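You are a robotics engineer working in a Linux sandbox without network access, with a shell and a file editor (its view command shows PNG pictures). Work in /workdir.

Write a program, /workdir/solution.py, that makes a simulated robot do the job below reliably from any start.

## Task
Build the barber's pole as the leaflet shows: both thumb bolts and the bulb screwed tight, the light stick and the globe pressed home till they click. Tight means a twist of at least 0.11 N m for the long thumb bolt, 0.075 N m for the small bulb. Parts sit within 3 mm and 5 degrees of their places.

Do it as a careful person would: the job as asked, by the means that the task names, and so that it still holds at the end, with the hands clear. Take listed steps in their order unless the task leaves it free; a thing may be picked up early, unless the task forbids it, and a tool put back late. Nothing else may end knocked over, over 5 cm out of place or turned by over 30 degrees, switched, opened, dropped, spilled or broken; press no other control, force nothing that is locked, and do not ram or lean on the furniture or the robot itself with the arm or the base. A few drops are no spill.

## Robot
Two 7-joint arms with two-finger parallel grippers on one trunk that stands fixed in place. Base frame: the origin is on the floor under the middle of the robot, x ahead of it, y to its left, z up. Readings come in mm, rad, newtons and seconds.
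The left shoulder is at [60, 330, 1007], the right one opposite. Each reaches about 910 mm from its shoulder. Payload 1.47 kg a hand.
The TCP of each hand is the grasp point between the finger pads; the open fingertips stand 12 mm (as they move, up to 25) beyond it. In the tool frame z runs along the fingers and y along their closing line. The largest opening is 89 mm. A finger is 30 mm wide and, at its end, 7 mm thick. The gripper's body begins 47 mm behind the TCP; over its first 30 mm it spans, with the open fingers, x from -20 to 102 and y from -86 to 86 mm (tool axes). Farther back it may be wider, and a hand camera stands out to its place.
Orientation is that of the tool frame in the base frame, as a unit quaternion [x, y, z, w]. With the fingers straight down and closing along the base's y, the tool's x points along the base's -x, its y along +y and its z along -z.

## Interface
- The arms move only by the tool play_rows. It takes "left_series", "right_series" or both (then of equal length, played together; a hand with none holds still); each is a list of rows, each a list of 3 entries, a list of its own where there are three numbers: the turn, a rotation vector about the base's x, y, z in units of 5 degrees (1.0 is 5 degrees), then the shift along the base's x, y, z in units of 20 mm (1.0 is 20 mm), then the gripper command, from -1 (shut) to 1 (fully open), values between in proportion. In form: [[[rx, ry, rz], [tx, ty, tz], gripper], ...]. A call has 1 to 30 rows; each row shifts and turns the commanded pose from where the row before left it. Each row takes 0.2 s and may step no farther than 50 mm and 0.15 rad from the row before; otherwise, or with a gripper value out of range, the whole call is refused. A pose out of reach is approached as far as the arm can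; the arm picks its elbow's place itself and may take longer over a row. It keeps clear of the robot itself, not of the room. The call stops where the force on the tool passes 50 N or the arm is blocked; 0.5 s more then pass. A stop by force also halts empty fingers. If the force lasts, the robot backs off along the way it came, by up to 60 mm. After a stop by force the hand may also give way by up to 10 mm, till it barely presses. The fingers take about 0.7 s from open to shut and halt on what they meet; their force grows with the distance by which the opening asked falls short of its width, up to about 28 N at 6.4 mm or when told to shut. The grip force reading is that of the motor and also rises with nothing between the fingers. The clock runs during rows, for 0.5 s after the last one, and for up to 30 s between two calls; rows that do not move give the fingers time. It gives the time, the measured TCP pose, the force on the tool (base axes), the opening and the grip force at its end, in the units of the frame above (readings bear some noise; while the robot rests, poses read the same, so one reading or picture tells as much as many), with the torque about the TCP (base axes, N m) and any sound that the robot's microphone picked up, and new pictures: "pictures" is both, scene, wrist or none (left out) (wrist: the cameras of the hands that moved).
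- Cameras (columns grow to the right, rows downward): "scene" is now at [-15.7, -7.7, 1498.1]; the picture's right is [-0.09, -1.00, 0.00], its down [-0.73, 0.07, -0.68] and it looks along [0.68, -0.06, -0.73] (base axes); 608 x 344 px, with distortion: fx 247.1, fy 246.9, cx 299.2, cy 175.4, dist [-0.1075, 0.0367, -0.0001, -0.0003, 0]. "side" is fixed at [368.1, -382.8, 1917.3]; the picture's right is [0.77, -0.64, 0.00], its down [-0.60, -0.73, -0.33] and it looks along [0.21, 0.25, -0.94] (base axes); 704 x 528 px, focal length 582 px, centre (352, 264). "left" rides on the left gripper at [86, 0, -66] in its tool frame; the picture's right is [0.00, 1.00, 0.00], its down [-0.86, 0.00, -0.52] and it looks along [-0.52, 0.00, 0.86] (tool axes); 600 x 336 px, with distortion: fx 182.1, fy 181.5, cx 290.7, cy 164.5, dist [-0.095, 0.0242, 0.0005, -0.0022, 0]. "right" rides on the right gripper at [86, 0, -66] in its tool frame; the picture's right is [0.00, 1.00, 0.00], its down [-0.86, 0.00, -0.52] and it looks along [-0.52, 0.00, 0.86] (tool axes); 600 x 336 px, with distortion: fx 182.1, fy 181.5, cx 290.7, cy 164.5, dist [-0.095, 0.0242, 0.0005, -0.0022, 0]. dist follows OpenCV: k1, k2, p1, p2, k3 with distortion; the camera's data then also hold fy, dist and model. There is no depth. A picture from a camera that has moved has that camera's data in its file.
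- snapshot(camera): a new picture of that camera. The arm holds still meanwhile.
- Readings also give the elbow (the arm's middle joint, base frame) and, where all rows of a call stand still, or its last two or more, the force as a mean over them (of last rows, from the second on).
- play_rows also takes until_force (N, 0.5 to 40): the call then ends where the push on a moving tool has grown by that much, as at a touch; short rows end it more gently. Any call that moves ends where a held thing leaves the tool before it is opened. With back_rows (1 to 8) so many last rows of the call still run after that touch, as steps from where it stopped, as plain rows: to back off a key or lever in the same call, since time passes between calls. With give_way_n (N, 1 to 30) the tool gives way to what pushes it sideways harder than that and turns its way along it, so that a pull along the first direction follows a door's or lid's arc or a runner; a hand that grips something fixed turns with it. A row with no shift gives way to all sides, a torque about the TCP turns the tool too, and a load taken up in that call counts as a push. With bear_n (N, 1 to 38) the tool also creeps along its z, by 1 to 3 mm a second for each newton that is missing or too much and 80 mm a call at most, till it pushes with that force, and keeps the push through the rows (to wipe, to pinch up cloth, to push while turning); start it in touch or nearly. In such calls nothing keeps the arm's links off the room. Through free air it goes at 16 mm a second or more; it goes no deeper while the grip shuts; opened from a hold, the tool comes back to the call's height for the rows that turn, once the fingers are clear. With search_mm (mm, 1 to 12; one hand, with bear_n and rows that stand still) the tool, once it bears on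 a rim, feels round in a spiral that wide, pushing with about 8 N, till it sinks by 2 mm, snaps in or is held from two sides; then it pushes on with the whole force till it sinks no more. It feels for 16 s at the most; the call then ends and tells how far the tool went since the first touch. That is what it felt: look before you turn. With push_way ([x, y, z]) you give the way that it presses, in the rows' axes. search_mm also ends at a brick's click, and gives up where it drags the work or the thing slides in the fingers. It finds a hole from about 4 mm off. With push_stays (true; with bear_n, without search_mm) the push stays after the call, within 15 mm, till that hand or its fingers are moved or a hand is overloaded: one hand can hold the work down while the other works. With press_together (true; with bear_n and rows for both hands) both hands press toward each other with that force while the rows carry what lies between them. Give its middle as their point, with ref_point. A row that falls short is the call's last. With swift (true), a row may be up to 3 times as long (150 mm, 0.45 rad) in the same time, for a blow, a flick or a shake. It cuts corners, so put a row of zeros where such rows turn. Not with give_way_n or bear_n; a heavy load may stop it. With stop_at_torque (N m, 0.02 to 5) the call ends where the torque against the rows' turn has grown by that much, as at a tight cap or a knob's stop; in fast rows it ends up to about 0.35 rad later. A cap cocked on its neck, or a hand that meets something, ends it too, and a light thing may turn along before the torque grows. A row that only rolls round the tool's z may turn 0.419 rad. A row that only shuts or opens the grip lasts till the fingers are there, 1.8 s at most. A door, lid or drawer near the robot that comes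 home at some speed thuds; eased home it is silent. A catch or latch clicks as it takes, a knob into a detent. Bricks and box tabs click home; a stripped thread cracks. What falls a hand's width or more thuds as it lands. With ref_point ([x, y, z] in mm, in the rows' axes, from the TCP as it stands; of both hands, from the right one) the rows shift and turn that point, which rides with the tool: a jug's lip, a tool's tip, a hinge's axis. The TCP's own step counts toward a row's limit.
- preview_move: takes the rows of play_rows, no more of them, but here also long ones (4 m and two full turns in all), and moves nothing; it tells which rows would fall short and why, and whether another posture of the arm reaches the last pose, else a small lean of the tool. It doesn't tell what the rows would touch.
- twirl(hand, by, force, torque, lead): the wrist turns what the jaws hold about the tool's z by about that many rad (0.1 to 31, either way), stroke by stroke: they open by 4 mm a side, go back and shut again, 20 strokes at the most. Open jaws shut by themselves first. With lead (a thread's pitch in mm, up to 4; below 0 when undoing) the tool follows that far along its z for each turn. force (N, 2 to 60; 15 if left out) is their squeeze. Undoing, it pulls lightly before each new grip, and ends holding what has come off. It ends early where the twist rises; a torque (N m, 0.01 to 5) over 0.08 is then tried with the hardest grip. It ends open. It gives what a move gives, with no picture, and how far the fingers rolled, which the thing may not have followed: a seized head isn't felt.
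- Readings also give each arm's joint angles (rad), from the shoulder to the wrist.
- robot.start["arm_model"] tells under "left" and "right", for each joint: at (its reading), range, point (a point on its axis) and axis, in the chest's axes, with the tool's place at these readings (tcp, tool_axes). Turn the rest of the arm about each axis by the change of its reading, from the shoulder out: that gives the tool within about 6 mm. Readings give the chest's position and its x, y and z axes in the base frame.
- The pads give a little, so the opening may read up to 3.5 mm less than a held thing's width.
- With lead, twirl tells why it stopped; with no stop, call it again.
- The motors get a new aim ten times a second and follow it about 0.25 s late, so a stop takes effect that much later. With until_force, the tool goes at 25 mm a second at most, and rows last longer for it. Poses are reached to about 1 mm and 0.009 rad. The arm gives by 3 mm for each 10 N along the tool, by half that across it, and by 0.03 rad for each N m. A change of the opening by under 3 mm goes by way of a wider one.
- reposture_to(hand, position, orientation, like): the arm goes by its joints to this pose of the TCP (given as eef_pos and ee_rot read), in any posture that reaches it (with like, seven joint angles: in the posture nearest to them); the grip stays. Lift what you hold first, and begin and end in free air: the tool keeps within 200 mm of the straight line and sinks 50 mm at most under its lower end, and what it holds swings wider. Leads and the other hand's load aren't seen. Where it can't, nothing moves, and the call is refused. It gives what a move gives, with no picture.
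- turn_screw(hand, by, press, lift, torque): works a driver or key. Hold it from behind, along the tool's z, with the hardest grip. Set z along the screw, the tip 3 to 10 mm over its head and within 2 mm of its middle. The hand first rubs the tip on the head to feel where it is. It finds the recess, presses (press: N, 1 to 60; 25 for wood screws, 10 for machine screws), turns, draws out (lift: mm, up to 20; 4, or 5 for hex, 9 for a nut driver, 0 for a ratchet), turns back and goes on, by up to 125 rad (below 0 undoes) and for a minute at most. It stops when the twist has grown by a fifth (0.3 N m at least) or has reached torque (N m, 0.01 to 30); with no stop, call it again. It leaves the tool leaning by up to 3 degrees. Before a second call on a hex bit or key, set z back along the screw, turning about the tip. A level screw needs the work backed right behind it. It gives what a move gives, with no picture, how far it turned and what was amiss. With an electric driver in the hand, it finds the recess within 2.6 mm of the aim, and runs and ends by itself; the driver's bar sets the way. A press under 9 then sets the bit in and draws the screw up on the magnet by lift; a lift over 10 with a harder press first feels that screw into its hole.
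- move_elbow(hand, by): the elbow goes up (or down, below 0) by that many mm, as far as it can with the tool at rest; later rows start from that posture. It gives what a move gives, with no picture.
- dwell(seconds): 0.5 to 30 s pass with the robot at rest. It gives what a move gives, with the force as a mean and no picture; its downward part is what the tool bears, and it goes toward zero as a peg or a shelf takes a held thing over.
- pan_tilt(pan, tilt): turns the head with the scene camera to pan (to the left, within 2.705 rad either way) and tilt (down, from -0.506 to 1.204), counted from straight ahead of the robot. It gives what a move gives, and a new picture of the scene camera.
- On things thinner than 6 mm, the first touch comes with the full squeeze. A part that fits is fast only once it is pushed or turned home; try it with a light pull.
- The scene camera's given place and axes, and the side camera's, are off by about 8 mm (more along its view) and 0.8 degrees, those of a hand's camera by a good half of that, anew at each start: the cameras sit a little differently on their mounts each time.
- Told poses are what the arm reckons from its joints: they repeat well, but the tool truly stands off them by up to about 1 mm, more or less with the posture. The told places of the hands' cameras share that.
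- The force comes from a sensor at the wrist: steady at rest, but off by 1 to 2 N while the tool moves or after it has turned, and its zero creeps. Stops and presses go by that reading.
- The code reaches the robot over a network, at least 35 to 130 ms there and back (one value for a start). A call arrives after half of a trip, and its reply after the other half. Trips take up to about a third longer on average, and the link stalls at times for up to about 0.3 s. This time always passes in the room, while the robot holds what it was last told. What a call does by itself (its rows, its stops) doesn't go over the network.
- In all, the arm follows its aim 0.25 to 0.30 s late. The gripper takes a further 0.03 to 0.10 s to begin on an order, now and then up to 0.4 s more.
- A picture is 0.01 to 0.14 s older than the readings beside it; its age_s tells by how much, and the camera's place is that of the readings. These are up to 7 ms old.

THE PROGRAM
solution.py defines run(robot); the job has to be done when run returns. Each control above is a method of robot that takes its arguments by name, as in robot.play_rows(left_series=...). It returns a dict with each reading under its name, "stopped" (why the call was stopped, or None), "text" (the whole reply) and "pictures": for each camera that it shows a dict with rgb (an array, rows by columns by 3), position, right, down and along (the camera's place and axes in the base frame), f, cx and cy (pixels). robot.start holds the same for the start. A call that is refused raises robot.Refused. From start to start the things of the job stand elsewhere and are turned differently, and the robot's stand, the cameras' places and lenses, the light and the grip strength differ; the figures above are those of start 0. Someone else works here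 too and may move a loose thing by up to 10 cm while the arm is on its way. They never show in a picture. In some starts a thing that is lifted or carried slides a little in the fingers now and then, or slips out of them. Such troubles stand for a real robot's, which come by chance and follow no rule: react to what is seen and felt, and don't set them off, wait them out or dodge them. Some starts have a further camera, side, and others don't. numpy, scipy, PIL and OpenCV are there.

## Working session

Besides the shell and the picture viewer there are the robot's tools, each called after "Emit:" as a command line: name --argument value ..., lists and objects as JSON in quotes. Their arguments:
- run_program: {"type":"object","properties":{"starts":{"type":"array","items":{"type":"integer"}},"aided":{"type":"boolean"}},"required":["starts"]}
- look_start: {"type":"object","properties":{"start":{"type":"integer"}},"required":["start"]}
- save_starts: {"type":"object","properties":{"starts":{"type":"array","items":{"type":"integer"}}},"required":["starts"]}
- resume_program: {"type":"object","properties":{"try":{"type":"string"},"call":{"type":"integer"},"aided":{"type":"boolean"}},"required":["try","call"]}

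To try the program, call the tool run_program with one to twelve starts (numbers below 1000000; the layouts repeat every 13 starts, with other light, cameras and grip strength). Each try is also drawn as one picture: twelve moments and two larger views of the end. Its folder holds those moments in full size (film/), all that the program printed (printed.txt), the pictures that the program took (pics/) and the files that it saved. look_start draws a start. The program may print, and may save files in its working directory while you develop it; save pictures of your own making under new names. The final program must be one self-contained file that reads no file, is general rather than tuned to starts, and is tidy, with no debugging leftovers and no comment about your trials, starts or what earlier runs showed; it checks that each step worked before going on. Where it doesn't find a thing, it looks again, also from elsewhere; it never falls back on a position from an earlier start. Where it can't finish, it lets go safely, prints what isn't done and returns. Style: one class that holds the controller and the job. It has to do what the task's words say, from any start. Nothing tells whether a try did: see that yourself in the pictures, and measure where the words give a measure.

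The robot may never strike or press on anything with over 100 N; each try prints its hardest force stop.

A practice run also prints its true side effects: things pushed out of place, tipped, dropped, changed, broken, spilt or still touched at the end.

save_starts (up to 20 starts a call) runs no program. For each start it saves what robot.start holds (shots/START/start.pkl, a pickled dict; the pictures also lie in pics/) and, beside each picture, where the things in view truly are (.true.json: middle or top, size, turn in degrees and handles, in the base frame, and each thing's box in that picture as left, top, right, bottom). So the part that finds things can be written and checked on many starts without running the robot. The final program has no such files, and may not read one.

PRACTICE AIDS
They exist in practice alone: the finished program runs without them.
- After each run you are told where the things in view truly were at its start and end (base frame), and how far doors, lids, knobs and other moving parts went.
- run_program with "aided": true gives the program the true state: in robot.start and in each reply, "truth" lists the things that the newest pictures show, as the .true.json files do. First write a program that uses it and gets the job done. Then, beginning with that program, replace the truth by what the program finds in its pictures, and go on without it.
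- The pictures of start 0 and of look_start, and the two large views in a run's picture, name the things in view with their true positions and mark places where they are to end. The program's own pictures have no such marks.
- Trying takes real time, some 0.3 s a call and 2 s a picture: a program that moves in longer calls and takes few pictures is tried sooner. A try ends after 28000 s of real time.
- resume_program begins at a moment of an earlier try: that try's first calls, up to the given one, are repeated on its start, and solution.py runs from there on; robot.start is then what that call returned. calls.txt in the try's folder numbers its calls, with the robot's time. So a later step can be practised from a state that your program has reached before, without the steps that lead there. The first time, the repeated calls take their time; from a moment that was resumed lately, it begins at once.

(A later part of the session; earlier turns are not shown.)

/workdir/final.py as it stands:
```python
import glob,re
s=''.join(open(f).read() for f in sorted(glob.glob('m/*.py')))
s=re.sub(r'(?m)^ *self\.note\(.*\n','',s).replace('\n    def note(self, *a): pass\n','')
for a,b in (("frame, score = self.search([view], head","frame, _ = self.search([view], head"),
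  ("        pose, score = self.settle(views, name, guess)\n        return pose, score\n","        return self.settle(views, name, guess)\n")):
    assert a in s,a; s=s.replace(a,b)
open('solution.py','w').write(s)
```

Emit:
run_program --starts '[222,196,13,8,15,23,203,9]' --aided true

```text
start 222: the program ran to its end; ended at 10 s after 4 calls; force stops 0; side effects: none; picture: runs/055_start222/film.png
truly, at the start (base frame, mm): drive ring middle [660.0, 352.0, 750.0], turned 75.0 degrees; striped drum middle [915.0, 311.0, 799.0], turned -173.0 degrees; top bush middle [579.0, 66.0, 748.0], turned 120.0 degrees; clear tube middle [740.0, 280.0, 815.0], turned 66.0 degrees; brass collar middle [557.0, 202.0, 749.0], turned 122.0 degrees; hollow pillar middle [721.0, -392.0, 820.0], turned -106.0 degrees; hollow pillar middle [706.0, -442.0, 820.0], turned -106.0 degrees; pole crown middle [693.0, 168.0, 759.0], turned 161.0 degrees; name plate middle [681.0, -293.0, 766.0], turned -106.0 degrees; light stick middle [645.0, -424.0, 813.0], turned -106.0 degrees; long thumb bolt middle [750.0, -293.0, 835.0], turned -106.0 degrees; long thumb bolt middle [735.0, -342.0, 835.0], turned -106.0 degrees; small bulb middle [620.0, -183.0, 761.0], turned -99.0 degrees; white globe middle [750.0, -179.0, 772.0], turned -9.0 degrees; pole parts stand middle [696.0, -358.0, 774.0], turned -106.0 degrees; pole base middle [700.0, -40.0, 769.0], turned -90.0 degrees
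truly, at the end (base frame, mm): drive ring middle [660.0, 352.0, 750.0], turned 75.0 degrees; striped drum middle [915.0, 311.0, 799.0], turned -173.0 degrees; top bush middle [579.0, 66.0, 748.0], turned 120.0 degrees; clear tube middle [740.0, 280.0, 815.0], turned 66.0 degrees; brass collar middle [557.0, 202.0, 749.0], turned 122.0 degrees; hollow pillar middle [721.0, -392.0, 820.0], turned -106.0 degrees; hollow pillar middle [706.0, -442.0, 820.0], turned -106.0 degrees; pole crown middle [693.0, 168.0, 759.0], turned 161.0 degrees; name plate middle [681.0, -293.0, 766.0], turned -106.0 degrees; light stick middle [645.0, -424.0, 813.0], turned -106.0 degrees; long thumb bolt middle [750.0, -293.0, 835.0], turned -106.0 degrees; long thumb bolt middle [735.0, -342.0, 835.0], turned -106.0 degrees; small bulb middle [620.0, -183.0, 761.0], turned -99.0 degrees; white globe middle [750.0, -179.0, 772.0], turned -9.0 degrees; pop screen middle [660.0, 496.0, 824.0], turned -90.0 degrees; pole parts stand middle [696.0, -358.0, 774.0], turned -106.0 degrees
l repo [-14, 330, 1295]  ; r move [157, -380, 1283]  ; r repo [157, -388, 1282]  ; r repo [-14, -329, 1295]  ;

start 196: the program ran to its end; ended at 11 s after 5 calls; force stops 0; side effects: none; picture: runs/055_start196/film.png
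truly, at the start (base frame, mm): drive ring middle [660.0, 352.0, 750.0], turned 75.0 degrees; striped drum middle [915.0, 311.0, 799.0], turned -173.0 degrees; top bush middle [579.0, 66.0, 748.0], turned 120.0 degrees; clear tube middle [740.0, 280.0, 815.0], turned 66.0 degrees; brass collar middle [557.0, 202.0, 749.0], turned 122.0 degrees; hollow pillar middle [721.0, -392.0, 820.0], turned -106.0 degrees; hollow pillar middle [706.0, -442.0, 820.0], turned -106.0 degrees; pole crown middle [693.0, 168.0, 759.0], turned 161.0 degrees; name plate middle [681.0, -293.0, 766.0], turned -106.0 degrees; light stick middle [645.0, -424.0, 813.0], turned -106.0 degrees; long thumb bolt middle [750.0, -292.0, 835.0], turned -106.0 degrees; long thumb bolt middle [735.0, -342.0, 835.0], turned -106.0 degrees; small bulb middle [620.0, -183.0, 761.0], turned -99.0 degrees; white globe middle [750.0, -178.0, 772.0], turned -9.0 degrees; pole parts stand middle [696.0, -358.0, 774.0], turned -106.0 degrees; pole base middle [700.0, -40.0, 769.0], turned -90.0 degrees
truly, at the end (base frame, mm): drive ring middle [660.0, 352.0, 750.0], turned 75.0 degrees; striped drum middle [915.0, 311.0, 799.0], turned -173.0 degrees; top bush middle [579.0, 66.0, 748.0], turned 120.0 degrees; clear tube middle [740.0, 280.0, 815.0], turned 66.0 degrees; brass collar middle [557.0, 202.0, 749.0], turned 122.0 degrees; hollow pillar middle [721.0, -392.0, 820.0], turned -106.0 degrees; hollow pillar middle [706.0, -442.0, 820.0], turned -106.0 degrees; pole crown middle [693.0, 168.0, 759.0], turned 161.0 degrees; name plate middle [681.0, -293.0, 766.0], turned -106.0 degrees; light stick middle [645.0, -424.0, 813.0], turned -106.0 degrees; long thumb bolt middle [750.0, -292.0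, 835.0], turned -106.0 degrees; long thumb bolt middle [735.0, -342.0, 835.0], turned -106.0 degrees; small bulb middle [620.0, -183.0, 761.0], turned -99.0 degrees; white globe middle [750.0, -178.0, 772.0], turned -9.0 degrees; pop screen middle [660.0, 496.0, 824.0], turned -90.0 degrees; pole parts stand middle [696.0, -358.0, 774.0], turned -106.0 degrees
l repo [123, 302, 1297]  ; l repo [-15, 329, 1295]  ; r move [148, -384, 1286]  ; r repo [147, -389, 1284]  ; r repo [-15, -330, 1295]  ;

start 13: the program ran to its end; ended at 10 s after 4 calls; force stops 0; side effects: none; picture: runs/055_start13/film.png
truly, at the start (base frame, mm): drive ring middle [808.0, 61.0, 750.0], turned -63.0 degrees; striped drum middle [782.0, 293.0, 799.0], turned 36.0 degrees; top bush middle [585.0, 223.0, 748.0], turned 89.0 degrees; clear tube middle [571.0, 105.0, 815.0], turned 90.0 degrees; brass collar middle [579.0, 309.0, 749.0], turned 114.0 degrees; hollow pillar middle [714.0, -345.0, 820.0], turned -77.0 degrees; hollow pillar middle [726.0, -395.0, 820.0], turned -77.0 degrees; pole crown middle [573.0, -36.0, 759.0], turned -82.0 degrees; name plate middle [631.0, -278.0, 766.0], turned -77.0 degrees; light stick middle [664.0, -410.0, 813.0], turned -77.0 degrees; long thumb bolt middle [691.0, -243.0, 835.0], turned -77.0 degrees; long thumb bolt middle [703.0, -294.0, 835.0], turned -77.0 degrees; small bulb middle [588.0, -164.0, 761.0], turned -116.0 degrees; white globe middle [743.0, -527.0, 772.0], turned 67.0 degrees; pole parts stand middle [676.0, -327.0, 774.0], turned -77.0 degrees; pole base middle [700.0, -90.0, 769.0], turned -90.0 degrees
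truly, at the end (base frame, mm): drive ring middle [808.0, 61.0, 750.0], turned -63.0 degrees; striped drum middle [782.0, 293.0, 799.0], turned 36.0 degrees; top bush middle [585.0, 223.0, 748.0], turned 89.0 degrees; clear tube middle [571.0, 105.0, 815.0], turned 90.0 degrees; brass collar middle [579.0, 309.0, 749.0], turned 114.0 degrees; hollow pillar middle [714.0, -345.0, 820.0], turned -77.0 degrees; hollow pillar middle [726.0, -395.0, 820.0], turned -77.0 degrees; pole crown middle [573.0, -36.0, 759.0], turned -82.0 degrees; name plate middle [631.0, -278.0, 766.0], turned -77.0 degrees; light stick middle [664.0, -410.0, 813.0], turned -77.0 degrees; long thumb bolt middle [691.0, -243.0, 835.0], turned -77.0 degrees; long thumb bolt middle [703.0, -294.0, 835.0], turned -77.0 degrees; small bulb middle [588.0, -164.0, 761.0], turned -116.0 degrees; white globe middle [743.0, -527.0, 772.0], turned 67.0 degrees; pop screen middle [660.0, 446.0, 824.0], turned -90.0 degrees; square post middle [690.0, 504.0, 819.0], turned -90.0 degrees
l repo [-14, 330, 1295]  ; r move [30, -389, 1297]  ; r repo [28, -396, 1295]  ; r repo [-15, -331, 1295]  ;

start 8: the program ran to its end; ended at 9 s after 3 calls; force stops 0; side effects: none; picture: runs/055_start8/film.png
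truly, at the start (base frame, mm): drive ring middle [579.0, -52.0, 750.0], turned 124.0 degrees; striped drum middle [671.0, 75.0, 799.0], turned -165.0 degrees; top bush middle [632.0, 313.0, 748.0], turned 13.0 degrees; clear tube middle [789.0, 328.0, 815.0], turned 11.0 degrees; brass collar middle [621.0, 223.0, 749.0], turned -20.0 degrees; hollow pillar middle [691.0, -316.0, 820.0], turned -90.0 degrees; hollow pillar middle [690.0, -368.0, 820.0], turned -90.0 degrees; pole crown middle [576.0, 84.0, 759.0], turned -85.0 degrees; name plate middle [625.0, -232.0, 766.0], turned -90.0 degrees; light stick middle [626.0, -368.0, 813.0], turned -90.0 degrees; long thumb bolt middle [691.0, -212.0, 835.0], turned -90.0 degrees; long thumb bolt middle [691.0, -264.0, 835.0], turned -90.0 degrees; small bulb middle [807.0, -365.0, 761.0], turned -154.0 degrees; white globe middle [548.0, -191.0, 772.0], turned 63.0 degrees; pole parts stand middle [658.0, -290.0, 774.0], turned -90.0 degrees; pole base middle [700.0, -90.0, 769.0], turned -90.0 degrees
truly, at the end (base frame, mm): drive ring middle [579.0, -52.0, 750.0], turned 124.0 degrees; striped drum middle [671.0, 75.0, 799.0], turned -165.0 degrees; top bush middle [632.0, 313.0, 748.0], turned 13.0 degrees; clear tube middle [789.0, 328.0, 815.0], turned 11.0 degrees; brass collar middle [621.0, 223.0, 749.0], turned -20.0 degrees; hollow pillar middle [691.0, -316.0, 820.0], turned -90.0 degrees; hollow pillar middle [690.0, -368.0, 820.0], turned -90.0 degrees; pole crown middle [576.0, 84.0, 759.0], turned -85.0 degrees; name plate middle [625.0, -232.0, 766.0], turned -90.0 degrees; light stick middle [626.0, -368.0, 813.0], turned -90.0 degrees; long thumb bolt middle [691.0, -212.0, 835.0], turned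 -90.0 degrees; long thumb bolt middle [691.0, -264.0, 835.0], turned -90.0 degrees; small bulb middle [807.0, -365.0, 761.0], turned -154.0 degrees; white globe middle [548.0, -191.0, 772.0], turned 63.0 degrees; pop screen middle [660.0, 446.0, 824.0], turned -90.0 degrees; square post middle [690.0, 504.0, 819.0], turned -90.0 degrees
l repo [-14, 326, 1295]  ; r move [-28, -398, 1282]  ; r repo [-13, -329, 1294]  ;

start 15: the program ran to its end; ended at 9 s after 3 calls; force stops 0; side effects: none; picture: runs/055_start15/film.png
truly, at the start (base frame, mm): drive ring middle [608.0, 335.0, 750.0], turned 22.0 degrees; striped drum middle [700.0, 300.0, 799.0], turned -157.0 degrees; top bush middle [547.0, 141.0, 748.0], turned 40.0 degrees; clear tube middle [698.0, 407.0, 815.0], turned 150.0 degrees; brass collar middle [542.0, 233.0, 749.0], turned -74.0 degrees; hollow pillar middle [714.0, -310.0, 820.0], turned -96.0 degrees; hollow pillar middle [709.0, -362.0, 820.0], turned -96.0 degrees; pole crown middle [706.0, 158.0, 759.0], turned -157.0 degrees; name plate middle [657.0, -220.0, 766.0], turned -96.0 degrees; light stick middle [646.0, -356.0, 813.0], turned -96.0 degrees; long thumb bolt middle [724.0, -207.0, 835.0], turned -96.0 degrees; long thumb bolt middle [719.0, -259.0, 835.0], turned -96.0 degrees; small bulb middle [847.0, -191.0, 761.0], turned -31.0 degrees; white globe middle [561.0, -149.0, 772.0], turned 134.0 degrees; pole parts stand middle [684.0, -281.0, 774.0], turned -96.0 degrees; pole base middle [700.0, 10.0, 769.0], turned -90.0 degrees
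truly, at the end (base frame, mm): drive ring middle [608.0, 335.0, 750.0], turned 22.0 degrees; striped drum middle [700.0, 300.0, 799.0], turned -157.0 degrees; top bush middle [547.0, 141.0, 748.0], turned 40.0 degrees; clear tube middle [698.0, 407.0, 815.0], turned 150.0 degrees; brass collar middle [542.0, 233.0, 749.0], turned -74.0 degrees; hollow pillar middle [714.0, -310.0, 820.0], turned -96.0 degrees; hollow pillar middle [709.0, -362.0, 820.0], turned -96.0 degrees; pole crown middle [706.0, 158.0, 759.0], turned -157.0 degrees; name plate middle [657.0, -220.0, 766.0], turned -96.0 degrees; light stick middle [646.0, -356.0, 813.0], turned -96.0 degrees; long thumb bolt middle [724.0, -207.0, 835.0], turned -96.0 degrees; long thumb bolt middle [719.0, -259.0, 835.0], turned -96.0 degrees; small bulb middle [847.0, -191.0, 761.0], turned -31.0 degrees; white globe middle [561.0, -149.0, 772.0], turned 134.0 degrees; pop screen middle [660.0, 546.0, 824.0], turned -90.0 degrees; pole parts stand middle [684.0, -281.0, 774.0], turned -96.0 degrees
l repo [-14, 331, 1295]  ; r repo [191, -366, 1272]  ; r repo [-12, -330, 1294]  ;

start 23: the program ran to its end; ended at 11 s after 5 calls; force stops 0; side effects: none; picture: runs/055_start23/film.png
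truly, at the start (base frame, mm): drive ring middle [586.0, 307.0, 750.0], turned 97.0 degrees; striped drum middle [719.0, 345.0, 799.0], turned -14.0 degrees; top bush middle [817.0, -1.0, 748.0], turned 34.0 degrees; clear tube middle [590.0, 396.0, 815.0], turned 109.0 degrees; brass collar middle [588.0, 189.0, 749.0], turned 75.0 degrees; hollow pillar middle [749.0, -257.0, 820.0], turned -119.0 degrees; hollow pillar middle [724.0, -302.0, 820.0], turned -119.0 degrees; pole crown middle [726.0, 153.0, 759.0], turned 164.0 degrees; name plate middle [731.0, -152.0, 766.0], turned -119.0 degrees; light stick middle [667.0, -272.0, 813.0], turned -119.0 degrees; long thumb bolt middle [799.0, -166.0, 835.0], turned -119.0 degrees; long thumb bolt middle [774.0, -211.0, 835.0], turned -119.0 degrees; small bulb middle [607.0, -436.0, 761.0], turned 21.0 degrees; white globe middle [589.0, -332.0, 772.0], turned -179.0 degrees; pole base middle [700.0, 10.0, 769.0], turned -90.0 degrees; pomade tin middle [132.0, -500.0, 1119.0], turned 180.0 degrees
truly, at the end (base frame, mm): drive ring middle [586.0, 307.0, 750.0], turned 97.0 degrees; striped drum middle [719.0, 345.0, 799.0], turned -14.0 degrees; top bush middle [817.0, -1.0, 748.0], turned 34.0 degrees; clear tube middle [590.0, 396.0, 815.0], turned 109.0 degrees; brass collar middle [588.0, 189.0, 749.0], turned 75.0 degrees; hollow pillar middle [749.0, -257.0, 820.0], turned -119.0 degrees; hollow pillar middle [724.0, -302.0, 820.0], turned -119.0 degrees; pole crown middle [726.0, 153.0, 759.0], turned 164.0 degrees; name plate middle [731.0, -152.0, 766.0], turned -119.0 degrees; light stick middle [667.0, -272.0, 813.0], turned -119.0 degrees; long thumb bolt middle [799.0, -166.0, 835.0],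 turned -119.0 degrees; long thumb bolt middle [774.0, -211.0, 835.0], turned -119.0 degrees; small bulb middle [607.0, -436.0, 761.0], turned 21.0 degrees; white globe middle [589.0, -332.0, 772.0], turned -179.0 degrees; pop screen middle [660.0, 546.0, 824.0], turned -90.0 degrees; pomade tin middle [132.0, -500.0, 1119.0], turned 180.0 degrees
l move [94, 366, 1300]  ; l repo [90, 371, 1300]  ; l repo [-13, 330, 1295]  ; r move [30, -409, 1292]  ; r repo [-12, -334, 1296]  ;

start 203: the program ran to its end; ended at 8 s after 3 calls; force stops 0; side effects: none; picture: runs/055_start203/film.png
truly, at the start (base frame, mm): drive ring middle [579.0, -52.0, 750.0], turned 124.0 degrees; striped drum middle [671.0, 75.0, 799.0], turned -165.0 degrees; top bush middle [632.0, 313.0, 748.0], turned 13.0 degrees; clear tube middle [789.0, 328.0, 815.0], turned 11.0 degrees; brass collar middle [621.0, 223.0, 749.0], turned -20.0 degrees; hollow pillar middle [691.0, -316.0, 820.0], turned -90.0 degrees; hollow pillar middle [690.0, -368.0, 820.0], turned -90.0 degrees; pole crown middle [576.0, 84.0, 759.0], turned -85.0 degrees; name plate middle [625.0, -232.0, 766.0], turned -90.0 degrees; light stick middle [626.0, -368.0, 813.0], turned -90.0 degrees; long thumb bolt middle [691.0, -212.0, 835.0], turned -90.0 degrees; long thumb bolt middle [691.0, -264.0, 835.0], turned -90.0 degrees; small bulb middle [807.0, -365.0, 761.0], turned -154.0 degrees; white globe middle [548.0, -191.0, 772.0], turned 63.0 degrees; pole parts stand middle [658.0, -290.0, 774.0], turned -90.0 degrees; pole base middle [700.0, -90.0, 769.0], turned -90.0 degrees
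truly, at the end (base frame, mm): drive ring middle [579.0, -52.0, 750.0], turned 124.0 degrees; striped drum middle [671.0, 75.0, 799.0], turned -165.0 degrees; top bush middle [632.0, 313.0, 748.0], turned 13.0 degrees; clear tube middle [789.0, 328.0, 815.0], turned 11.0 degrees; brass collar middle [621.0, 223.0, 749.0], turned -20.0 degrees; hollow pillar middle [691.0, -316.0, 820.0], turned -90.0 degrees; hollow pillar middle [690.0, -368.0, 820.0], turned -90.0 degrees; pole crown middle [576.0, 84.0, 759.0], turned -85.0 degrees; name plate middle [625.0, -232.0, 766.0], turned -90.0 degrees; light stick middle [626.0, -368.0, 813.0], turned -90.0 degrees; long thumb bolt middle [691.0, -212.0, 835.0], turned -90.0 degrees; long thumb bolt middle [691.0, -264.0, 835.0], turned -90.0 degrees; small bulb middle [807.0, -365.0, 761.0], turned -154.0 degrees; white globe middle [548.0, -191.0, 772.0], turned 63.0 degrees; pop screen middle [660.0, 446.0, 824.0], turned -90.0 degrees; square post middle [690.0, 504.0, 819.0], turned -90.0 degrees
l repo [-13, 329, 1294]  ; r repo [19, -190, 1267]  ; r repo [-13, -327, 1295]  ;

start 9: the program ran to its end; ended at 8 s after 3 calls; force stops 0; side effects: none; picture: runs/055_start9/film.png
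truly, at the start (base frame, mm): drive ring middle [593.0, 316.0, 750.0], turned -179.0 degrees; striped drum middle [567.0, 177.0, 799.0], turned 166.0 degrees; top bush middle [578.0, 90.0, 748.0], turned 152.0 degrees; clear tube middle [540.0, 248.0, 815.0], turned -116.0 degrees; brass collar middle [694.0, 442.0, 749.0], turned 21.0 degrees; hollow pillar middle [737.0, -226.0, 820.0], turned -86.0 degrees; hollow pillar middle [741.0, -278.0, 820.0], turned -86.0 degrees; pole crown middle [717.0, 204.0, 759.0], turned -67.0 degrees; name plate middle [665.0, -147.0, 766.0], turned -86.0 degrees; light stick middle [677.0, -283.0, 813.0], turned -86.0 degrees; long thumb bolt middle [730.0, -123.0, 835.0], turned -86.0 degrees; long thumb bolt middle [734.0, -174.0, 835.0], turned -86.0 degrees; small bulb middle [876.0, -269.0, 761.0], turned 171.0 degrees; white globe middle [723.0, -442.0, 772.0], turned -6.0 degrees; pole parts stand middle [703.0, -203.0, 774.0], turned -86.0 degrees
truly, at the end (base frame, mm): drive ring middle [593.0, 316.0, 750.0], turned -179.0 degrees; striped drum middle [567.0, 177.0, 799.0], turned 166.0 degrees; top bush middle [578.0, 90.0, 748.0], turned 152.0 degrees; clear tube middle [540.0, 248.0, 815.0], turned -116.0 degrees; brass collar middle [694.0, 442.0, 749.0], turned 21.0 degrees; hollow pillar middle [737.0, -226.0, 820.0], turned -86.0 degrees; hollow pillar middle [741.0, -278.0, 820.0], turned -86.0 degrees; pole crown middle [717.0, 204.0, 759.0], turned -67.0 degrees; name plate middle [665.0, -147.0, 766.0], turned -86.0 degrees; light stick middle [677.0, -283.0, 813.0], turned -86.0 degrees; long thumb bolt middle [730.0, -123.0, 835.0], turned -86.0 degrees; long thumb bolt middle [734.0, -174.0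, 835.0], turned -86.0 degrees; small bulb middle [876.0, -269.0, 761.0], turned 171.0 degrees; white globe middle [723.0, -442.0, 772.0], turned -6.0 degrees; pop screen middle [660.0, 546.0, 824.0], turned -90.0 degrees; pole parts stand middle [703.0, -203.0, 774.0], turned -86.0 degrees
l repo [-13, 328, 1295]  ; r move [51, -403, 1295]  ; r repo [-13, -332, 1295]  ;
```

```bash
cd /workdir && cp final_055.py solution.py
```

```text
(no output)
```

```bash
cd /workdir && python - <<'E'
import cv2,glob,numpy as np
F=sorted(glob.glob('runs/050_start238/pics/*_right.png'))[-6:]+sorted(glob.glob('runs/050_start229/pics/*_right.png'))[-3:]
I=[]
for f in F:
    i=cv2.imread(f); i=(255*(i/255)**.7).astype('uint8'); cv2.putText(i,f[9:],(5,15),0,.5,(0,255,255)); I.append(i)
cv2.imwrite('v/a.png',np.vstack([np.hstack(I[k:k+3]) for k in(0,3,6)]))
E
ls -d runs/*start{4,17,30,43,56,69,82,108,121,134,147,160,173,186,199,212,225} 2>/dev/null | tr '\n' ' '; grep -h "PLAN plate\|scan rack" runs/04[56]_start{212,225}/log.txt | cut -c1-140
```

```text
runs/018_start17 runs/021_start30 runs/022_start30 runs/023_start43 runs/024_start43 runs/025_start56 runs/026_start69 runs/027_start69 runs/027_start82 runs/030_start108 runs/031_start121 runs/032_start134 runs/033_start147 runs/035_start160 runs/037_start173 runs/038_start186 runs/039_start199 runs/045_start212 runs/046_start225 [45 66] scan rack 0.44 [ 277.8 -535.5  740. ] [0. 0. 1.] yaw -41  2nd 0.09 118.5s
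[544 999] scan rack 0.45 [ 278.3 -536.   739.2] [0. 0. 1.] yaw -40  2nd 0.15 19.3s
[585 1102] PLAN plate right  lean 5 take 139 put 0 0.4s [ 475.9 -317.5  742.2] cant 0 w50
[646 1197] scan rack 0.41 [ 277.8 -537.   739.2] [0. 0. 1.] yaw -40  2nd 0.10 17.0s
[678 1270] PLAN plate right  lean 60 take -46 put 0 0.0s None cant 0 w50
[747 1375] scan rack 0.42 [ 278.3 -536.   739.2] [0. 0. 1.] yaw -40  2nd 0.10 14.9s
[752 1412] PLAN plate right  lean 60 take -46 put 0 0.0s None cant 0 w50
[45 56] scan rack 0.47 [ 277.3 -534.7  740. ] [0. 0. 1.] yaw -41  2nd 0.10 14.9s
[524 952] PLAN plate right  lean 5 take 139 put 0 0.2s [ 475.8 -317.6  742.9] cant 0 w50
[585 1049] scan rack 0.42 [ 278.8 -535.2  739.9] [0. 0. 1.] yaw -41  2nd 0.12 10.7s
[633 1128] PLAN plate right  lean 60 take -46 put 0 0.0s None cant 0 w50
```

View /workdir/v/a.png

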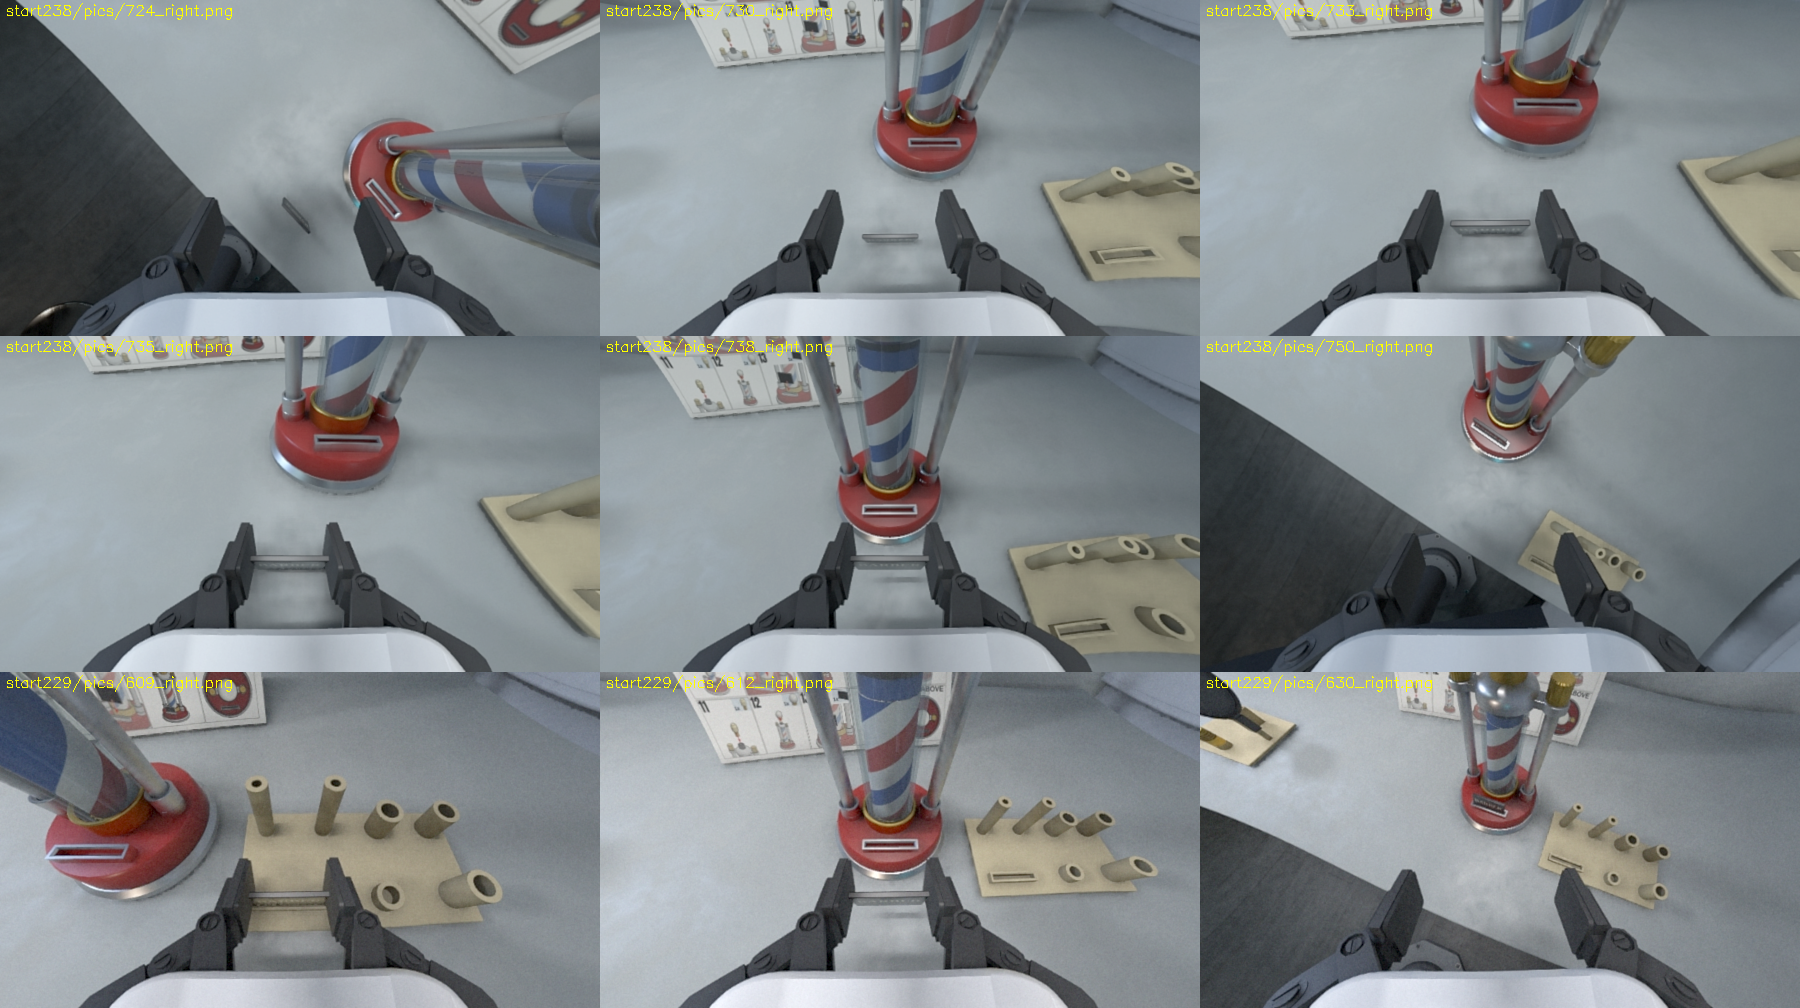

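```bash
cd /workdir && python - <<'E'
import cv2,glob,numpy as np
def crop(f,x,y,r):
    i=cv2.imread(f)[y-r:y+r,x-r:x+r]; return cv2.resize((255*(i/255)**.7).astype('uint8'),(450,450),interpolation=cv2.INTER_CUBIC)
f=sorted(glob.glob('runs/050_start238/film/*'))[-1]; i=cv2.imread(f).astype(int); m=(i[...,2]-i[...,1]>50); m[:,:i.shape[1]//2]=0; ys,xs=np.nonzero(m)
cv2.imwrite('v/a.png',np.hstack([crop('runs/050_start238/pics/733_right.png',290,228,50),crop(f,int(np.median(xs)),int(np.percentile(ys,60)),32)]))
E
```

```text
(no output)
```

View /workdir/v/a.png

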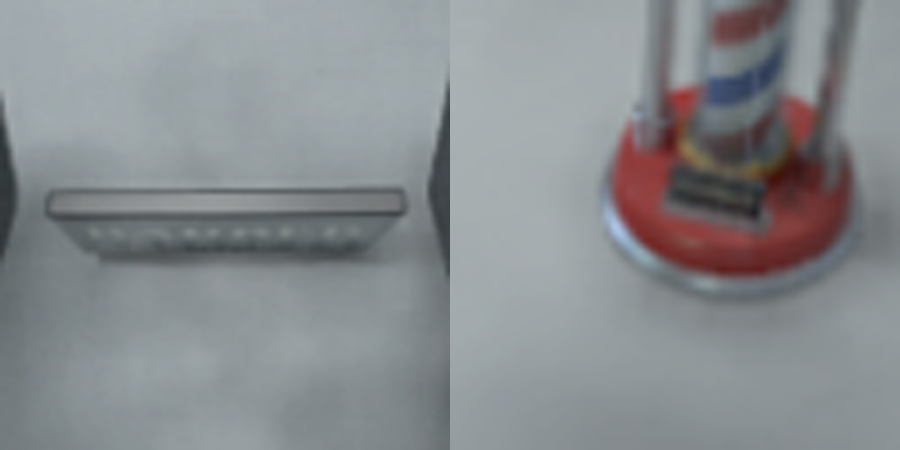

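```bash
cd /workdir && python final.py && cmp solution.py final_055.py && cp -r m m_055 && tail -5 solution.py
```

```text
        self.park()


def run(robot):
    PoleBuilder(robot).run()
```

Emit:
run_program --starts '[230,231,232,233,234,235,236,237]' --aided false

```text
start 230: the program ran to its end; ended at 1078 s after 628 calls; force stops 0; side effects: none; picture: runs/056_start230/film.png
truly, at the start (base frame, mm): drive ring middle [593.0, 316.0, 750.0], turned -179.0 degrees; striped drum middle [567.0, 177.0, 799.0], turned 166.0 degrees; top bush middle [578.0, 90.0, 748.0], turned 152.0 degrees; clear tube middle [540.0, 248.0, 815.0], turned -116.0 degrees; brass collar middle [694.0, 442.0, 749.0], turned 21.0 degrees; hollow pillar middle [738.0, -226.0, 820.0], turned -86.0 degrees; hollow pillar middle [741.0, -278.0, 820.0], turned -86.0 degrees; pole crown middle [717.0, 204.0, 759.0], turned -67.0 degrees; name plate middle [666.0, -147.0, 766.0], turned -86.0 degrees; light stick middle [678.0, -283.0, 813.0], turned -86.0 degrees; long thumb bolt middle [730.0, -122.0, 835.0], turned -86.0 degrees; long thumb bolt middle [734.0, -174.0, 835.0], turned -86.0 degrees; small bulb middle [876.0, -269.0, 761.0], turned 171.0 degrees; white globe middle [723.0, -442.0, 772.0], turned -6.0 degrees; pole base middle [700.0, 10.0, 769.0], turned -90.0 degrees
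truly, at the end (base frame, mm): drive ring middle [700.0, 11.0, 793.0], turned -121.0 degrees; striped drum middle [700.0, 11.0, 847.0], turned -165.0 degrees; top bush middle [700.0, 11.0, 908.0], turned 140.0 degrees; clear tube middle [700.0, 10.0, 851.0], turned -136.0 degrees; brass collar middle [700.0, 10.0, 785.0], turned -28.0 degrees; hollow pillar middle [699.0, -35.0, 855.0], turned -40.0 degrees; hollow pillar middle [700.0, 56.0, 855.0], turned -90.0 degrees; pole crown middle [700.0, 11.0, 939.0], turned -91.0 degrees; name plate middle [655.0, 11.0, 793.0], turned -91.0 degrees; light stick middle [700.0, 10.0, 847.0], turned -60.0 degrees; long thumb bolt middle [700.0, -35.0, 865.0], turned -108.0 degrees; long thumb bolt middle [700.0, 55.0, 865.0], turned -88.0 degrees; small bulb middle [700.0, 11.0, 966.0], turned -159.0 degrees; white globe middle [700.0, 11.0, 976.0], turned 50.0 degrees; pop screen middle [660.0, 546.0, 824.0], turned -90.0 degrees; pole parts stand middle [703.0, -202.0, 774.0], turned -86.0 degrees

start 231: the program ran to its end; ended at 1115 s after 620 calls; force stops 0; side effects: none; picture: runs/056_start231/film.png
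truly, at the start (base frame, mm): drive ring middle [585.0, 308.0, 750.0], turned 97.0 degrees; striped drum middle [719.0, 346.0, 799.0], turned -14.0 degrees; top bush middle [817.0, -1.0, 748.0], turned 34.0 degrees; clear tube middle [590.0, 396.0, 815.0], turned 109.0 degrees; brass collar middle [588.0, 189.0, 749.0], turned 75.0 degrees; hollow pillar middle [749.0, -257.0, 820.0], turned -119.0 degrees; hollow pillar middle [724.0, -302.0, 820.0], turned -119.0 degrees; pole crown middle [726.0, 153.0, 759.0], turned 164.0 degrees; name plate middle [731.0, -151.0, 766.0], turned -119.0 degrees; light stick middle [668.0, -271.0, 813.0], turned -119.0 degrees; long thumb bolt middle [799.0, -165.0, 835.0], turned -119.0 degrees; long thumb bolt middle [774.0, -211.0, 835.0], turned -119.0 degrees; small bulb middle [607.0, -436.0, 761.0], turned 21.0 degrees; white globe middle [589.0, -332.0, 772.0], turned -179.0 degrees; pomade tin middle [132.0, -500.0, 1119.0], turned -180.0 degrees; pomade tin lid middle [132.0, -500.0, 1127.0], turned 180.0 degrees
truly, at the end (base frame, mm): drive ring middle [700.0, 10.0, 793.0], turned 57.0 degrees; striped drum middle [700.0, 10.0, 847.0], turned -44.0 degrees; top bush middle [700.0, 10.0, 908.0], turned 25.0 degrees; clear tube middle [699.0, 10.0, 851.0], turned 71.0 degrees; brass collar middle [699.0, 10.0, 785.0], turned 53.0 degrees; hollow pillar middle [700.0, -34.0, 855.0], turned -40.0 degrees; hollow pillar middle [700.0, 56.0, 855.0], turned -120.0 degrees; pole crown middle [700.0, 11.0, 939.0], turned 90.0 degrees; name plate middle [655.0, 11.0, 793.0], turned -90.0 degrees; light stick middle [699.0, 11.0, 847.0], turned -89.0 degrees; long thumb bolt middle [699.0, -34.0, 865.0], turned -138.0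 degrees; long thumb bolt middle [700.0, 56.0, 865.0], turned -94.0 degrees; small bulb middle [700.0, 11.0, 966.0], turned 51.0 degrees; white globe middle [700.0, 11.0, 976.0], turned -139.0 degrees; pop screen middle [660.0, 546.0, 824.0], turned -90.0 degrees; pomade tin middle [132.0, -500.0, 1119.0], turned -180.0 degrees

start 232: the program ran to its end; ended at 1196 s after 658 calls; force stops 0; side effects: none; picture: runs/056_start232/film.png
truly, at the start (base frame, mm): drive ring middle [707.0, 243.0, 750.0], turned -150.0 degrees; striped drum middle [786.0, 238.0, 799.0], turned 126.0 degrees; top bush middle [625.0, 321.0, 748.0], turned -47.0 degrees; clear tube middle [678.0, 455.0, 815.0], turned -68.0 degrees; brass collar middle [540.0, 334.0, 749.0], turned 120.0 degrees; hollow pillar middle [607.0, -293.0, 820.0], turned -111.0 degrees; hollow pillar middle [589.0, -342.0, 820.0], turned -111.0 degrees; pole crown middle [591.0, 161.0, 759.0], turned 119.0 degrees; name plate middle [575.0, -191.0, 766.0], turned -111.0 degrees; light stick middle [529.0, -319.0, 813.0], turned -111.0 degrees; long thumb bolt middle [644.0, -196.0, 835.0], turned -111.0 degrees; long thumb bolt middle [626.0, -245.0, 835.0], turned -111.0 degrees; small bulb middle [853.0, -228.0, 761.0], turned -49.0 degrees; white globe middle [549.0, -60.0, 772.0], turned -154.0 degrees; pole parts stand middle [586.0, -257.0, 774.0], turned -111.0 degrees; pomade tin middle [132.0, -500.0, 1119.0], turned 180.0 degrees
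truly, at the end (base frame, mm): drive ring middle [700.0, 11.0, 793.0], turned -161.0 degrees; striped drum middle [700.0, 11.0, 847.0], turned 104.0 degrees; top bush middle [701.0, 11.0, 908.0], turned -78.0 degrees; clear tube middle [700.0, 11.0, 851.0], turned -140.0 degrees; brass collar middle [701.0, 11.0, 785.0], turned 109.0 degrees; hollow pillar middle [699.0, -34.0, 855.0], turned -41.0 degrees; hollow pillar middle [701.0, 56.0, 855.0], turned -110.0 degrees; pole crown middle [700.0, 11.0, 939.0], turned 88.0 degrees; name plate middle [656.0, 12.0, 793.0], turned -92.0 degrees; light stick middle [700.0, 10.0, 847.0], turned -80.0 degrees; long thumb bolt middle [699.0, -35.0, 865.0], turned -118.0 degrees; long thumb bolt middle [702.0, 55.0, 865.0], turned -97.0 degrees; small bulb middle [700.0, 11.0, 966.0], turned -29.0 degrees; white globe middle [700.0, 11.0, 976.0], turned -145.0 degrees; pole parts stand middle [586.0, -257.0, 774.0], turned -111.0 degrees; pop screen middle [660.0, 546.0, 824.0], turned -90.0 degrees
the crown is not where it was

start 233: the program ran to its end; ended at 1144 s after 653 calls; force stops 0; side effects: none; picture: runs/056_start233/film.png
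truly, at the start (base frame, mm): drive ring middle [616.0, 284.0, 750.0], turned -88.0 degrees; striped drum middle [539.0, 42.0, 799.0], turned 72.0 degrees; top bush middle [634.0, 219.0, 748.0], turned -159.0 degrees; clear tube middle [821.0, 309.0, 815.0], turned -84.0 degrees; brass collar middle [572.0, 118.0, 749.0], turned -75.0 degrees; hollow pillar middle [710.0, -333.0, 820.0], turned -115.0 degrees; hollow pillar middle [688.0, -381.0, 820.0], turned -115.0 degrees; pole crown middle [727.0, 112.0, 759.0], turned 131.0 degrees; name plate middle [685.0, -229.0, 766.0], turned -115.0 degrees; light stick middle [630.0, -354.0, 813.0], turned -115.0 degrees; long thumb bolt middle [754.0, -239.0, 835.0], turned -115.0 degrees; long thumb bolt middle [732.0, -286.0, 835.0], turned -115.0 degrees; small bulb middle [580.0, -68.0, 761.0], turned 43.0 degrees; white globe middle [545.0, -233.0, 772.0], turned 153.0 degrees; pomade tin lid middle [132.0, -550.0, 1127.0], turned 180.0 degrees; pomade tin middle [132.0, -550.0, 1119.0], turned 180.0 degrees
truly, at the end (base frame, mm): drive ring middle [700.0, -40.0, 793.0], turned -108.0 degrees; striped drum middle [700.0, -40.0, 847.0], turned 70.0 degrees; top bush middle [700.0, -40.0, 908.0], turned -180.0 degrees; clear tube middle [700.0, -40.0, 851.0], turned -110.0 degrees; brass collar middle [700.0, -40.0, 785.0], turned -80.0 degrees; hollow pillar middle [699.0, -85.0, 855.0], turned -50.0 degrees; hollow pillar middle [700.0, 5.0, 855.0], turned -111.0 degrees; pole crown middle [700.0, -40.0, 939.0], turned 90.0 degrees; name plate middle [655.0, -40.0, 793.0], turned -91.0 degrees; light stick middle [700.0, -41.0, 847.0], turned -83.0 degrees; long thumb bolt middle [699.0, -86.0, 865.0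], turned -117.0 degrees; long thumb bolt middle [700.0, 4.0, 865.0], turned -94.0 degrees; small bulb middle [700.0, -40.0, 966.0], turned 32.0 degrees; white globe middle [700.0, -40.0, 976.0], turned -177.0 degrees; pop screen middle [660.0, 496.0, 824.0], turned -90.0 degrees; pole parts stand middle [691.0, -296.0, 774.0], turned -115.0 degrees
the collar slipped from the fingers

start 234: the program ran to its end; ended at 1046 s after 595 calls; force stops 0; side effects: none; picture: runs/056_start234/film.png
truly, at the start (base frame, mm): drive ring middle [808.0, 61.0, 750.0], turned -63.0 degrees; striped drum middle [782.0, 293.0, 799.0], turned 36.0 degrees; top bush middle [585.0, 223.0, 748.0], turned 89.0 degrees; clear tube middle [571.0, 105.0, 815.0], turned 90.0 degrees; brass collar middle [579.0, 309.0, 749.0], turned 114.0 degrees; hollow pillar middle [714.0, -345.0, 820.0], turned -77.0 degrees; hollow pillar middle [726.0, -395.0, 820.0], turned -77.0 degrees; pole crown middle [573.0, -36.0, 759.0], turned -82.0 degrees; name plate middle [631.0, -278.0, 766.0], turned -77.0 degrees; light stick middle [664.0, -410.0, 813.0], turned -77.0 degrees; long thumb bolt middle [691.0, -243.0, 835.0], turned -77.0 degrees; long thumb bolt middle [703.0, -294.0, 835.0], turned -77.0 degrees; small bulb middle [588.0, -164.0, 761.0], turned -116.0 degrees; white globe middle [743.0, -527.0, 772.0], turned 67.0 degrees; pole parts stand middle [676.0, -327.0, 774.0], turned -77.0 degrees
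truly, at the end (base frame, mm): drive ring middle [699.0, -90.0, 793.0], turned -94.0 degrees; striped drum middle [700.0, -90.0, 847.0], turned 6.0 degrees; top bush middle [700.0, -90.0, 908.0], turned 70.0 degrees; clear tube middle [700.0, -90.0, 851.0], turned 81.0 degrees; brass collar middle [700.0, -90.0, 785.0], turned 85.0 degrees; hollow pillar middle [700.0, -135.0, 855.0], turned 72.0 degrees; hollow pillar middle [699.0, -45.0, 855.0], turned -78.0 degrees; pole crown middle [699.0, -90.0, 939.0], turned -90.0 degrees; name plate middle [655.0, -89.0, 793.0], turned -91.0 degrees; light stick middle [700.0, -90.0, 847.0], turned -49.0 degrees; long thumb bolt middle [700.0, -135.0, 865.0], turned -61.0 degrees; long thumb bolt middle [700.0, -45.0, 865.0], turned -97.0 degrees; small bulb middle [699.0, -90.0, 966.0], turned -115.0 degrees; white globe middle [699.0, -90.0, 976.0], turned 126.0 degrees; pop screen middle [660.0, 446.0, 824.0], turned -90.0 degrees; square post middle [690.0, 504.0, 819.0], turned -90.0 degrees

start 235: the program ran to its end; ended at 1048 s after 586 calls; force stops 0; side effects: none; picture: runs/056_start235/film.png
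truly, at the start (base frame, mm): drive ring middle [660.0, 352.0, 750.0], turned 75.0 degrees; striped drum middle [915.0, 311.0, 799.0], turned -173.0 degrees; top bush middle [579.0, 66.0, 748.0], turned 120.0 degrees; clear tube middle [740.0, 280.0, 815.0], turned 66.0 degrees; brass collar middle [557.0, 202.0, 749.0], turned 122.0 degrees; hollow pillar middle [721.0, -392.0, 820.0], turned -106.0 degrees; hollow pillar middle [706.0, -442.0, 820.0], turned -106.0 degrees; pole crown middle [693.0, 168.0, 759.0], turned 161.0 degrees; name plate middle [681.0, -293.0, 766.0], turned -106.0 degrees; light stick middle [645.0, -424.0, 813.0], turned -106.0 degrees; long thumb bolt middle [750.0, -293.0, 835.0], turned -106.0 degrees; long thumb bolt middle [735.0, -342.0, 835.0], turned -106.0 degrees; small bulb middle [620.0, -183.0, 761.0], turned -99.0 degrees; white globe middle [750.0, -179.0, 772.0], turned -9.0 degrees; pomade tin lid middle [132.0, -550.0, 1127.0], turned 180.0 degrees; pomade tin middle [132.0, -550.0, 1119.0], turned 180.0 degrees
truly, at the end (base frame, mm): drive ring middle [701.0, -40.0, 793.0], turned 54.0 degrees; striped drum middle [701.0, -41.0, 847.0], turned 176.0 degrees; top bush middle [701.0, -40.0, 908.0], turned 120.0 degrees; clear tube middle [701.0, -40.0, 851.0], turned 35.0 degrees; brass collar middle [700.0, -41.0, 785.0], turned 101.0 degrees; hollow pillar middle [700.0, -85.0, 855.0], turned -41.0 degrees; hollow pillar middle [701.0, 5.0, 855.0], turned -101.0 degrees; pole crown middle [700.0, -40.0, 939.0], turned 89.0 degrees; name plate middle [655.0, -39.0, 793.0], turned -91.0 degrees; light stick middle [700.0, -40.0, 847.0], turned -80.0 degrees; long thumb bolt middle [700.0, -85.0, 865.0],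 turned -95.0 degrees; long thumb bolt middle [701.0, 5.0, 865.0], turned -72.0 degrees; small bulb middle [700.0, -40.0, 966.0], turned -89.0 degrees; white globe middle [700.0, -40.0, 976.0], turned 10.0 degrees; pop screen middle [660.0, 496.0, 824.0], turned -90.0 degrees; pole parts stand middle [696.0, -358.0, 774.0], turned -106.0 degrees

start 236: the program ran to its end; ended at 1064 s after 593 calls; force stops 0; side effects: none; picture: runs/056_start236/film.png
truly, at the start (base frame, mm): drive ring middle [608.0, 335.0, 750.0], turned 22.0 degrees; striped drum middle [700.0, 301.0, 799.0], turned -157.0 degrees; top bush middle [547.0, 141.0, 748.0], turned 40.0 degrees; clear tube middle [698.0, 407.0, 815.0], turned 150.0 degrees; brass collar middle [542.0, 233.0, 749.0], turned -74.0 degrees; hollow pillar middle [715.0, -310.0, 820.0], turned -95.0 degrees; hollow pillar middle [710.0, -362.0, 820.0], turned -95.0 degrees; pole crown middle [705.0, 158.0, 759.0], turned -157.0 degrees; name plate middle [657.0, -220.0, 766.0], turned -95.0 degrees; light stick middle [646.0, -356.0, 813.0], turned -95.0 degrees; long thumb bolt middle [725.0, -207.0, 835.0], turned -95.0 degrees; long thumb bolt middle [720.0, -258.0, 835.0], turned -95.0 degrees; small bulb middle [847.0, -191.0, 761.0], turned -31.0 degrees; white globe middle [561.0, -149.0, 772.0], turned 134.0 degrees; pomade tin middle [132.0, -500.0, 1119.0], turned -180.0 degrees; pole parts stand middle [684.0, -281.0, 774.0], turned -95.0 degrees
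truly, at the end (base frame, mm): drive ring middle [699.0, 11.0, 793.0], turned 3.0 degrees; striped drum middle [700.0, 11.0, 847.0], turned 172.0 degrees; top bush middle [700.0, 11.0, 908.0], turned 30.0 degrees; clear tube middle [700.0, 11.0, 851.0], turned 107.0 degrees; brass collar middle [700.0, 10.0, 785.0], turned -74.0 degrees; hollow pillar middle [701.0, -34.0, 855.0], turned -39.0 degrees; hollow pillar middle [700.0, 55.0, 855.0], turned -90.0 degrees; pole crown middle [700.0, 10.0, 939.0], turned -90.0 degrees; name plate middle [655.0, 11.0, 793.0], turned -90.0 degrees; light stick middle [700.0, 10.0, 847.0], turned -60.0 degrees; long thumb bolt middle [700.0, -35.0, 865.0], turned -95.0 degrees; long thumb bolt middle [700.0, 55.0, 865.0], turned -90.0 degrees; small bulb middle [700.0, 10.0, 966.0], turned -11.0 degrees; white globe middle [700.0, 10.0, 976.0], turned 155.0 degrees; pop screen middle [660.0, 546.0, 824.0], turned -90.0 degrees; pole parts stand middle [684.0, -281.0, 774.0], turned -95.0 degrees

start 237: the program ran to its end; ended at 1024 s after 584 calls; force stops 0; side effects: none; picture: runs/056_start237/film.png
truly, at the start (base frame, mm): drive ring middle [573.0, 279.0, 750.0], turned -13.0 degrees; striped drum middle [569.0, -5.0, 799.0], turned 164.0 degrees; top bush middle [749.0, 462.0, 748.0], turned -93.0 degrees; clear tube middle [592.0, 167.0, 815.0], turned 81.0 degrees; brass collar middle [675.0, 323.0, 749.0], turned -176.0 degrees; hollow pillar middle [734.0, -291.0, 820.0], turned -90.0 degrees; hollow pillar middle [734.0, -343.0, 820.0], turned -90.0 degrees; pole crown middle [712.0, 172.0, 759.0], turned -25.0 degrees; name plate middle [668.0, -207.0, 766.0], turned -90.0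 degrees; light stick middle [670.0, -343.0, 813.0], turned -90.0 degrees; long thumb bolt middle [734.0, -187.0, 835.0], turned -90.0 degrees; long thumb bolt middle [734.0, -239.0, 835.0], turned -90.0 degrees; small bulb middle [867.0, -238.0, 761.0], turned -153.0 degrees; white globe middle [567.0, -163.0, 772.0], turned 97.0 degrees; pomade tin middle [132.0, -500.0, 1119.0], turned 180.0 degrees; pomade tin lid middle [132.0, -500.0, 1127.0], turned 180.0 degrees
truly, at the end (base frame, mm): drive ring middle [699.0, 9.0, 793.0], turned -24.0 degrees; striped drum middle [699.0, 9.0, 847.0], turned 163.0 degrees; top bush middle [700.0, 9.0, 908.0], turned -173.0 degrees; clear tube middle [699.0, 9.0, 851.0], turned 71.0 degrees; brass collar middle [699.0, 10.0, 785.0], turned 155.0 degrees; hollow pillar middle [700.0, -35.0, 855.0], turned -41.0 degrees; hollow pillar middle [700.0, 54.0, 855.0], turned -91.0 degrees; pole crown middle [699.0, 10.0, 939.0], turned -90.0 degrees; name plate middle [655.0, 10.0, 793.0], turned -91.0 degrees; light stick middle [700.0, 10.0, 847.0], turned -60.0 degrees; long thumb bolt middle [699.0, -35.0, 865.0], turned -99.0 degrees; long thumb bolt middle [700.0, 55.0, 865.0], turned -90.0 degrees; small bulb middle [699.0, 10.0, 966.0], turned -134.0 degrees; white globe middle [699.0, 10.0, 976.0], turned 116.0 degrees; pop screen middle [660.0, 546.0, 824.0], turned -90.0 degrees; pole parts stand middle [701.0, -265.0, 774.0], turned -90.0 degrees
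```

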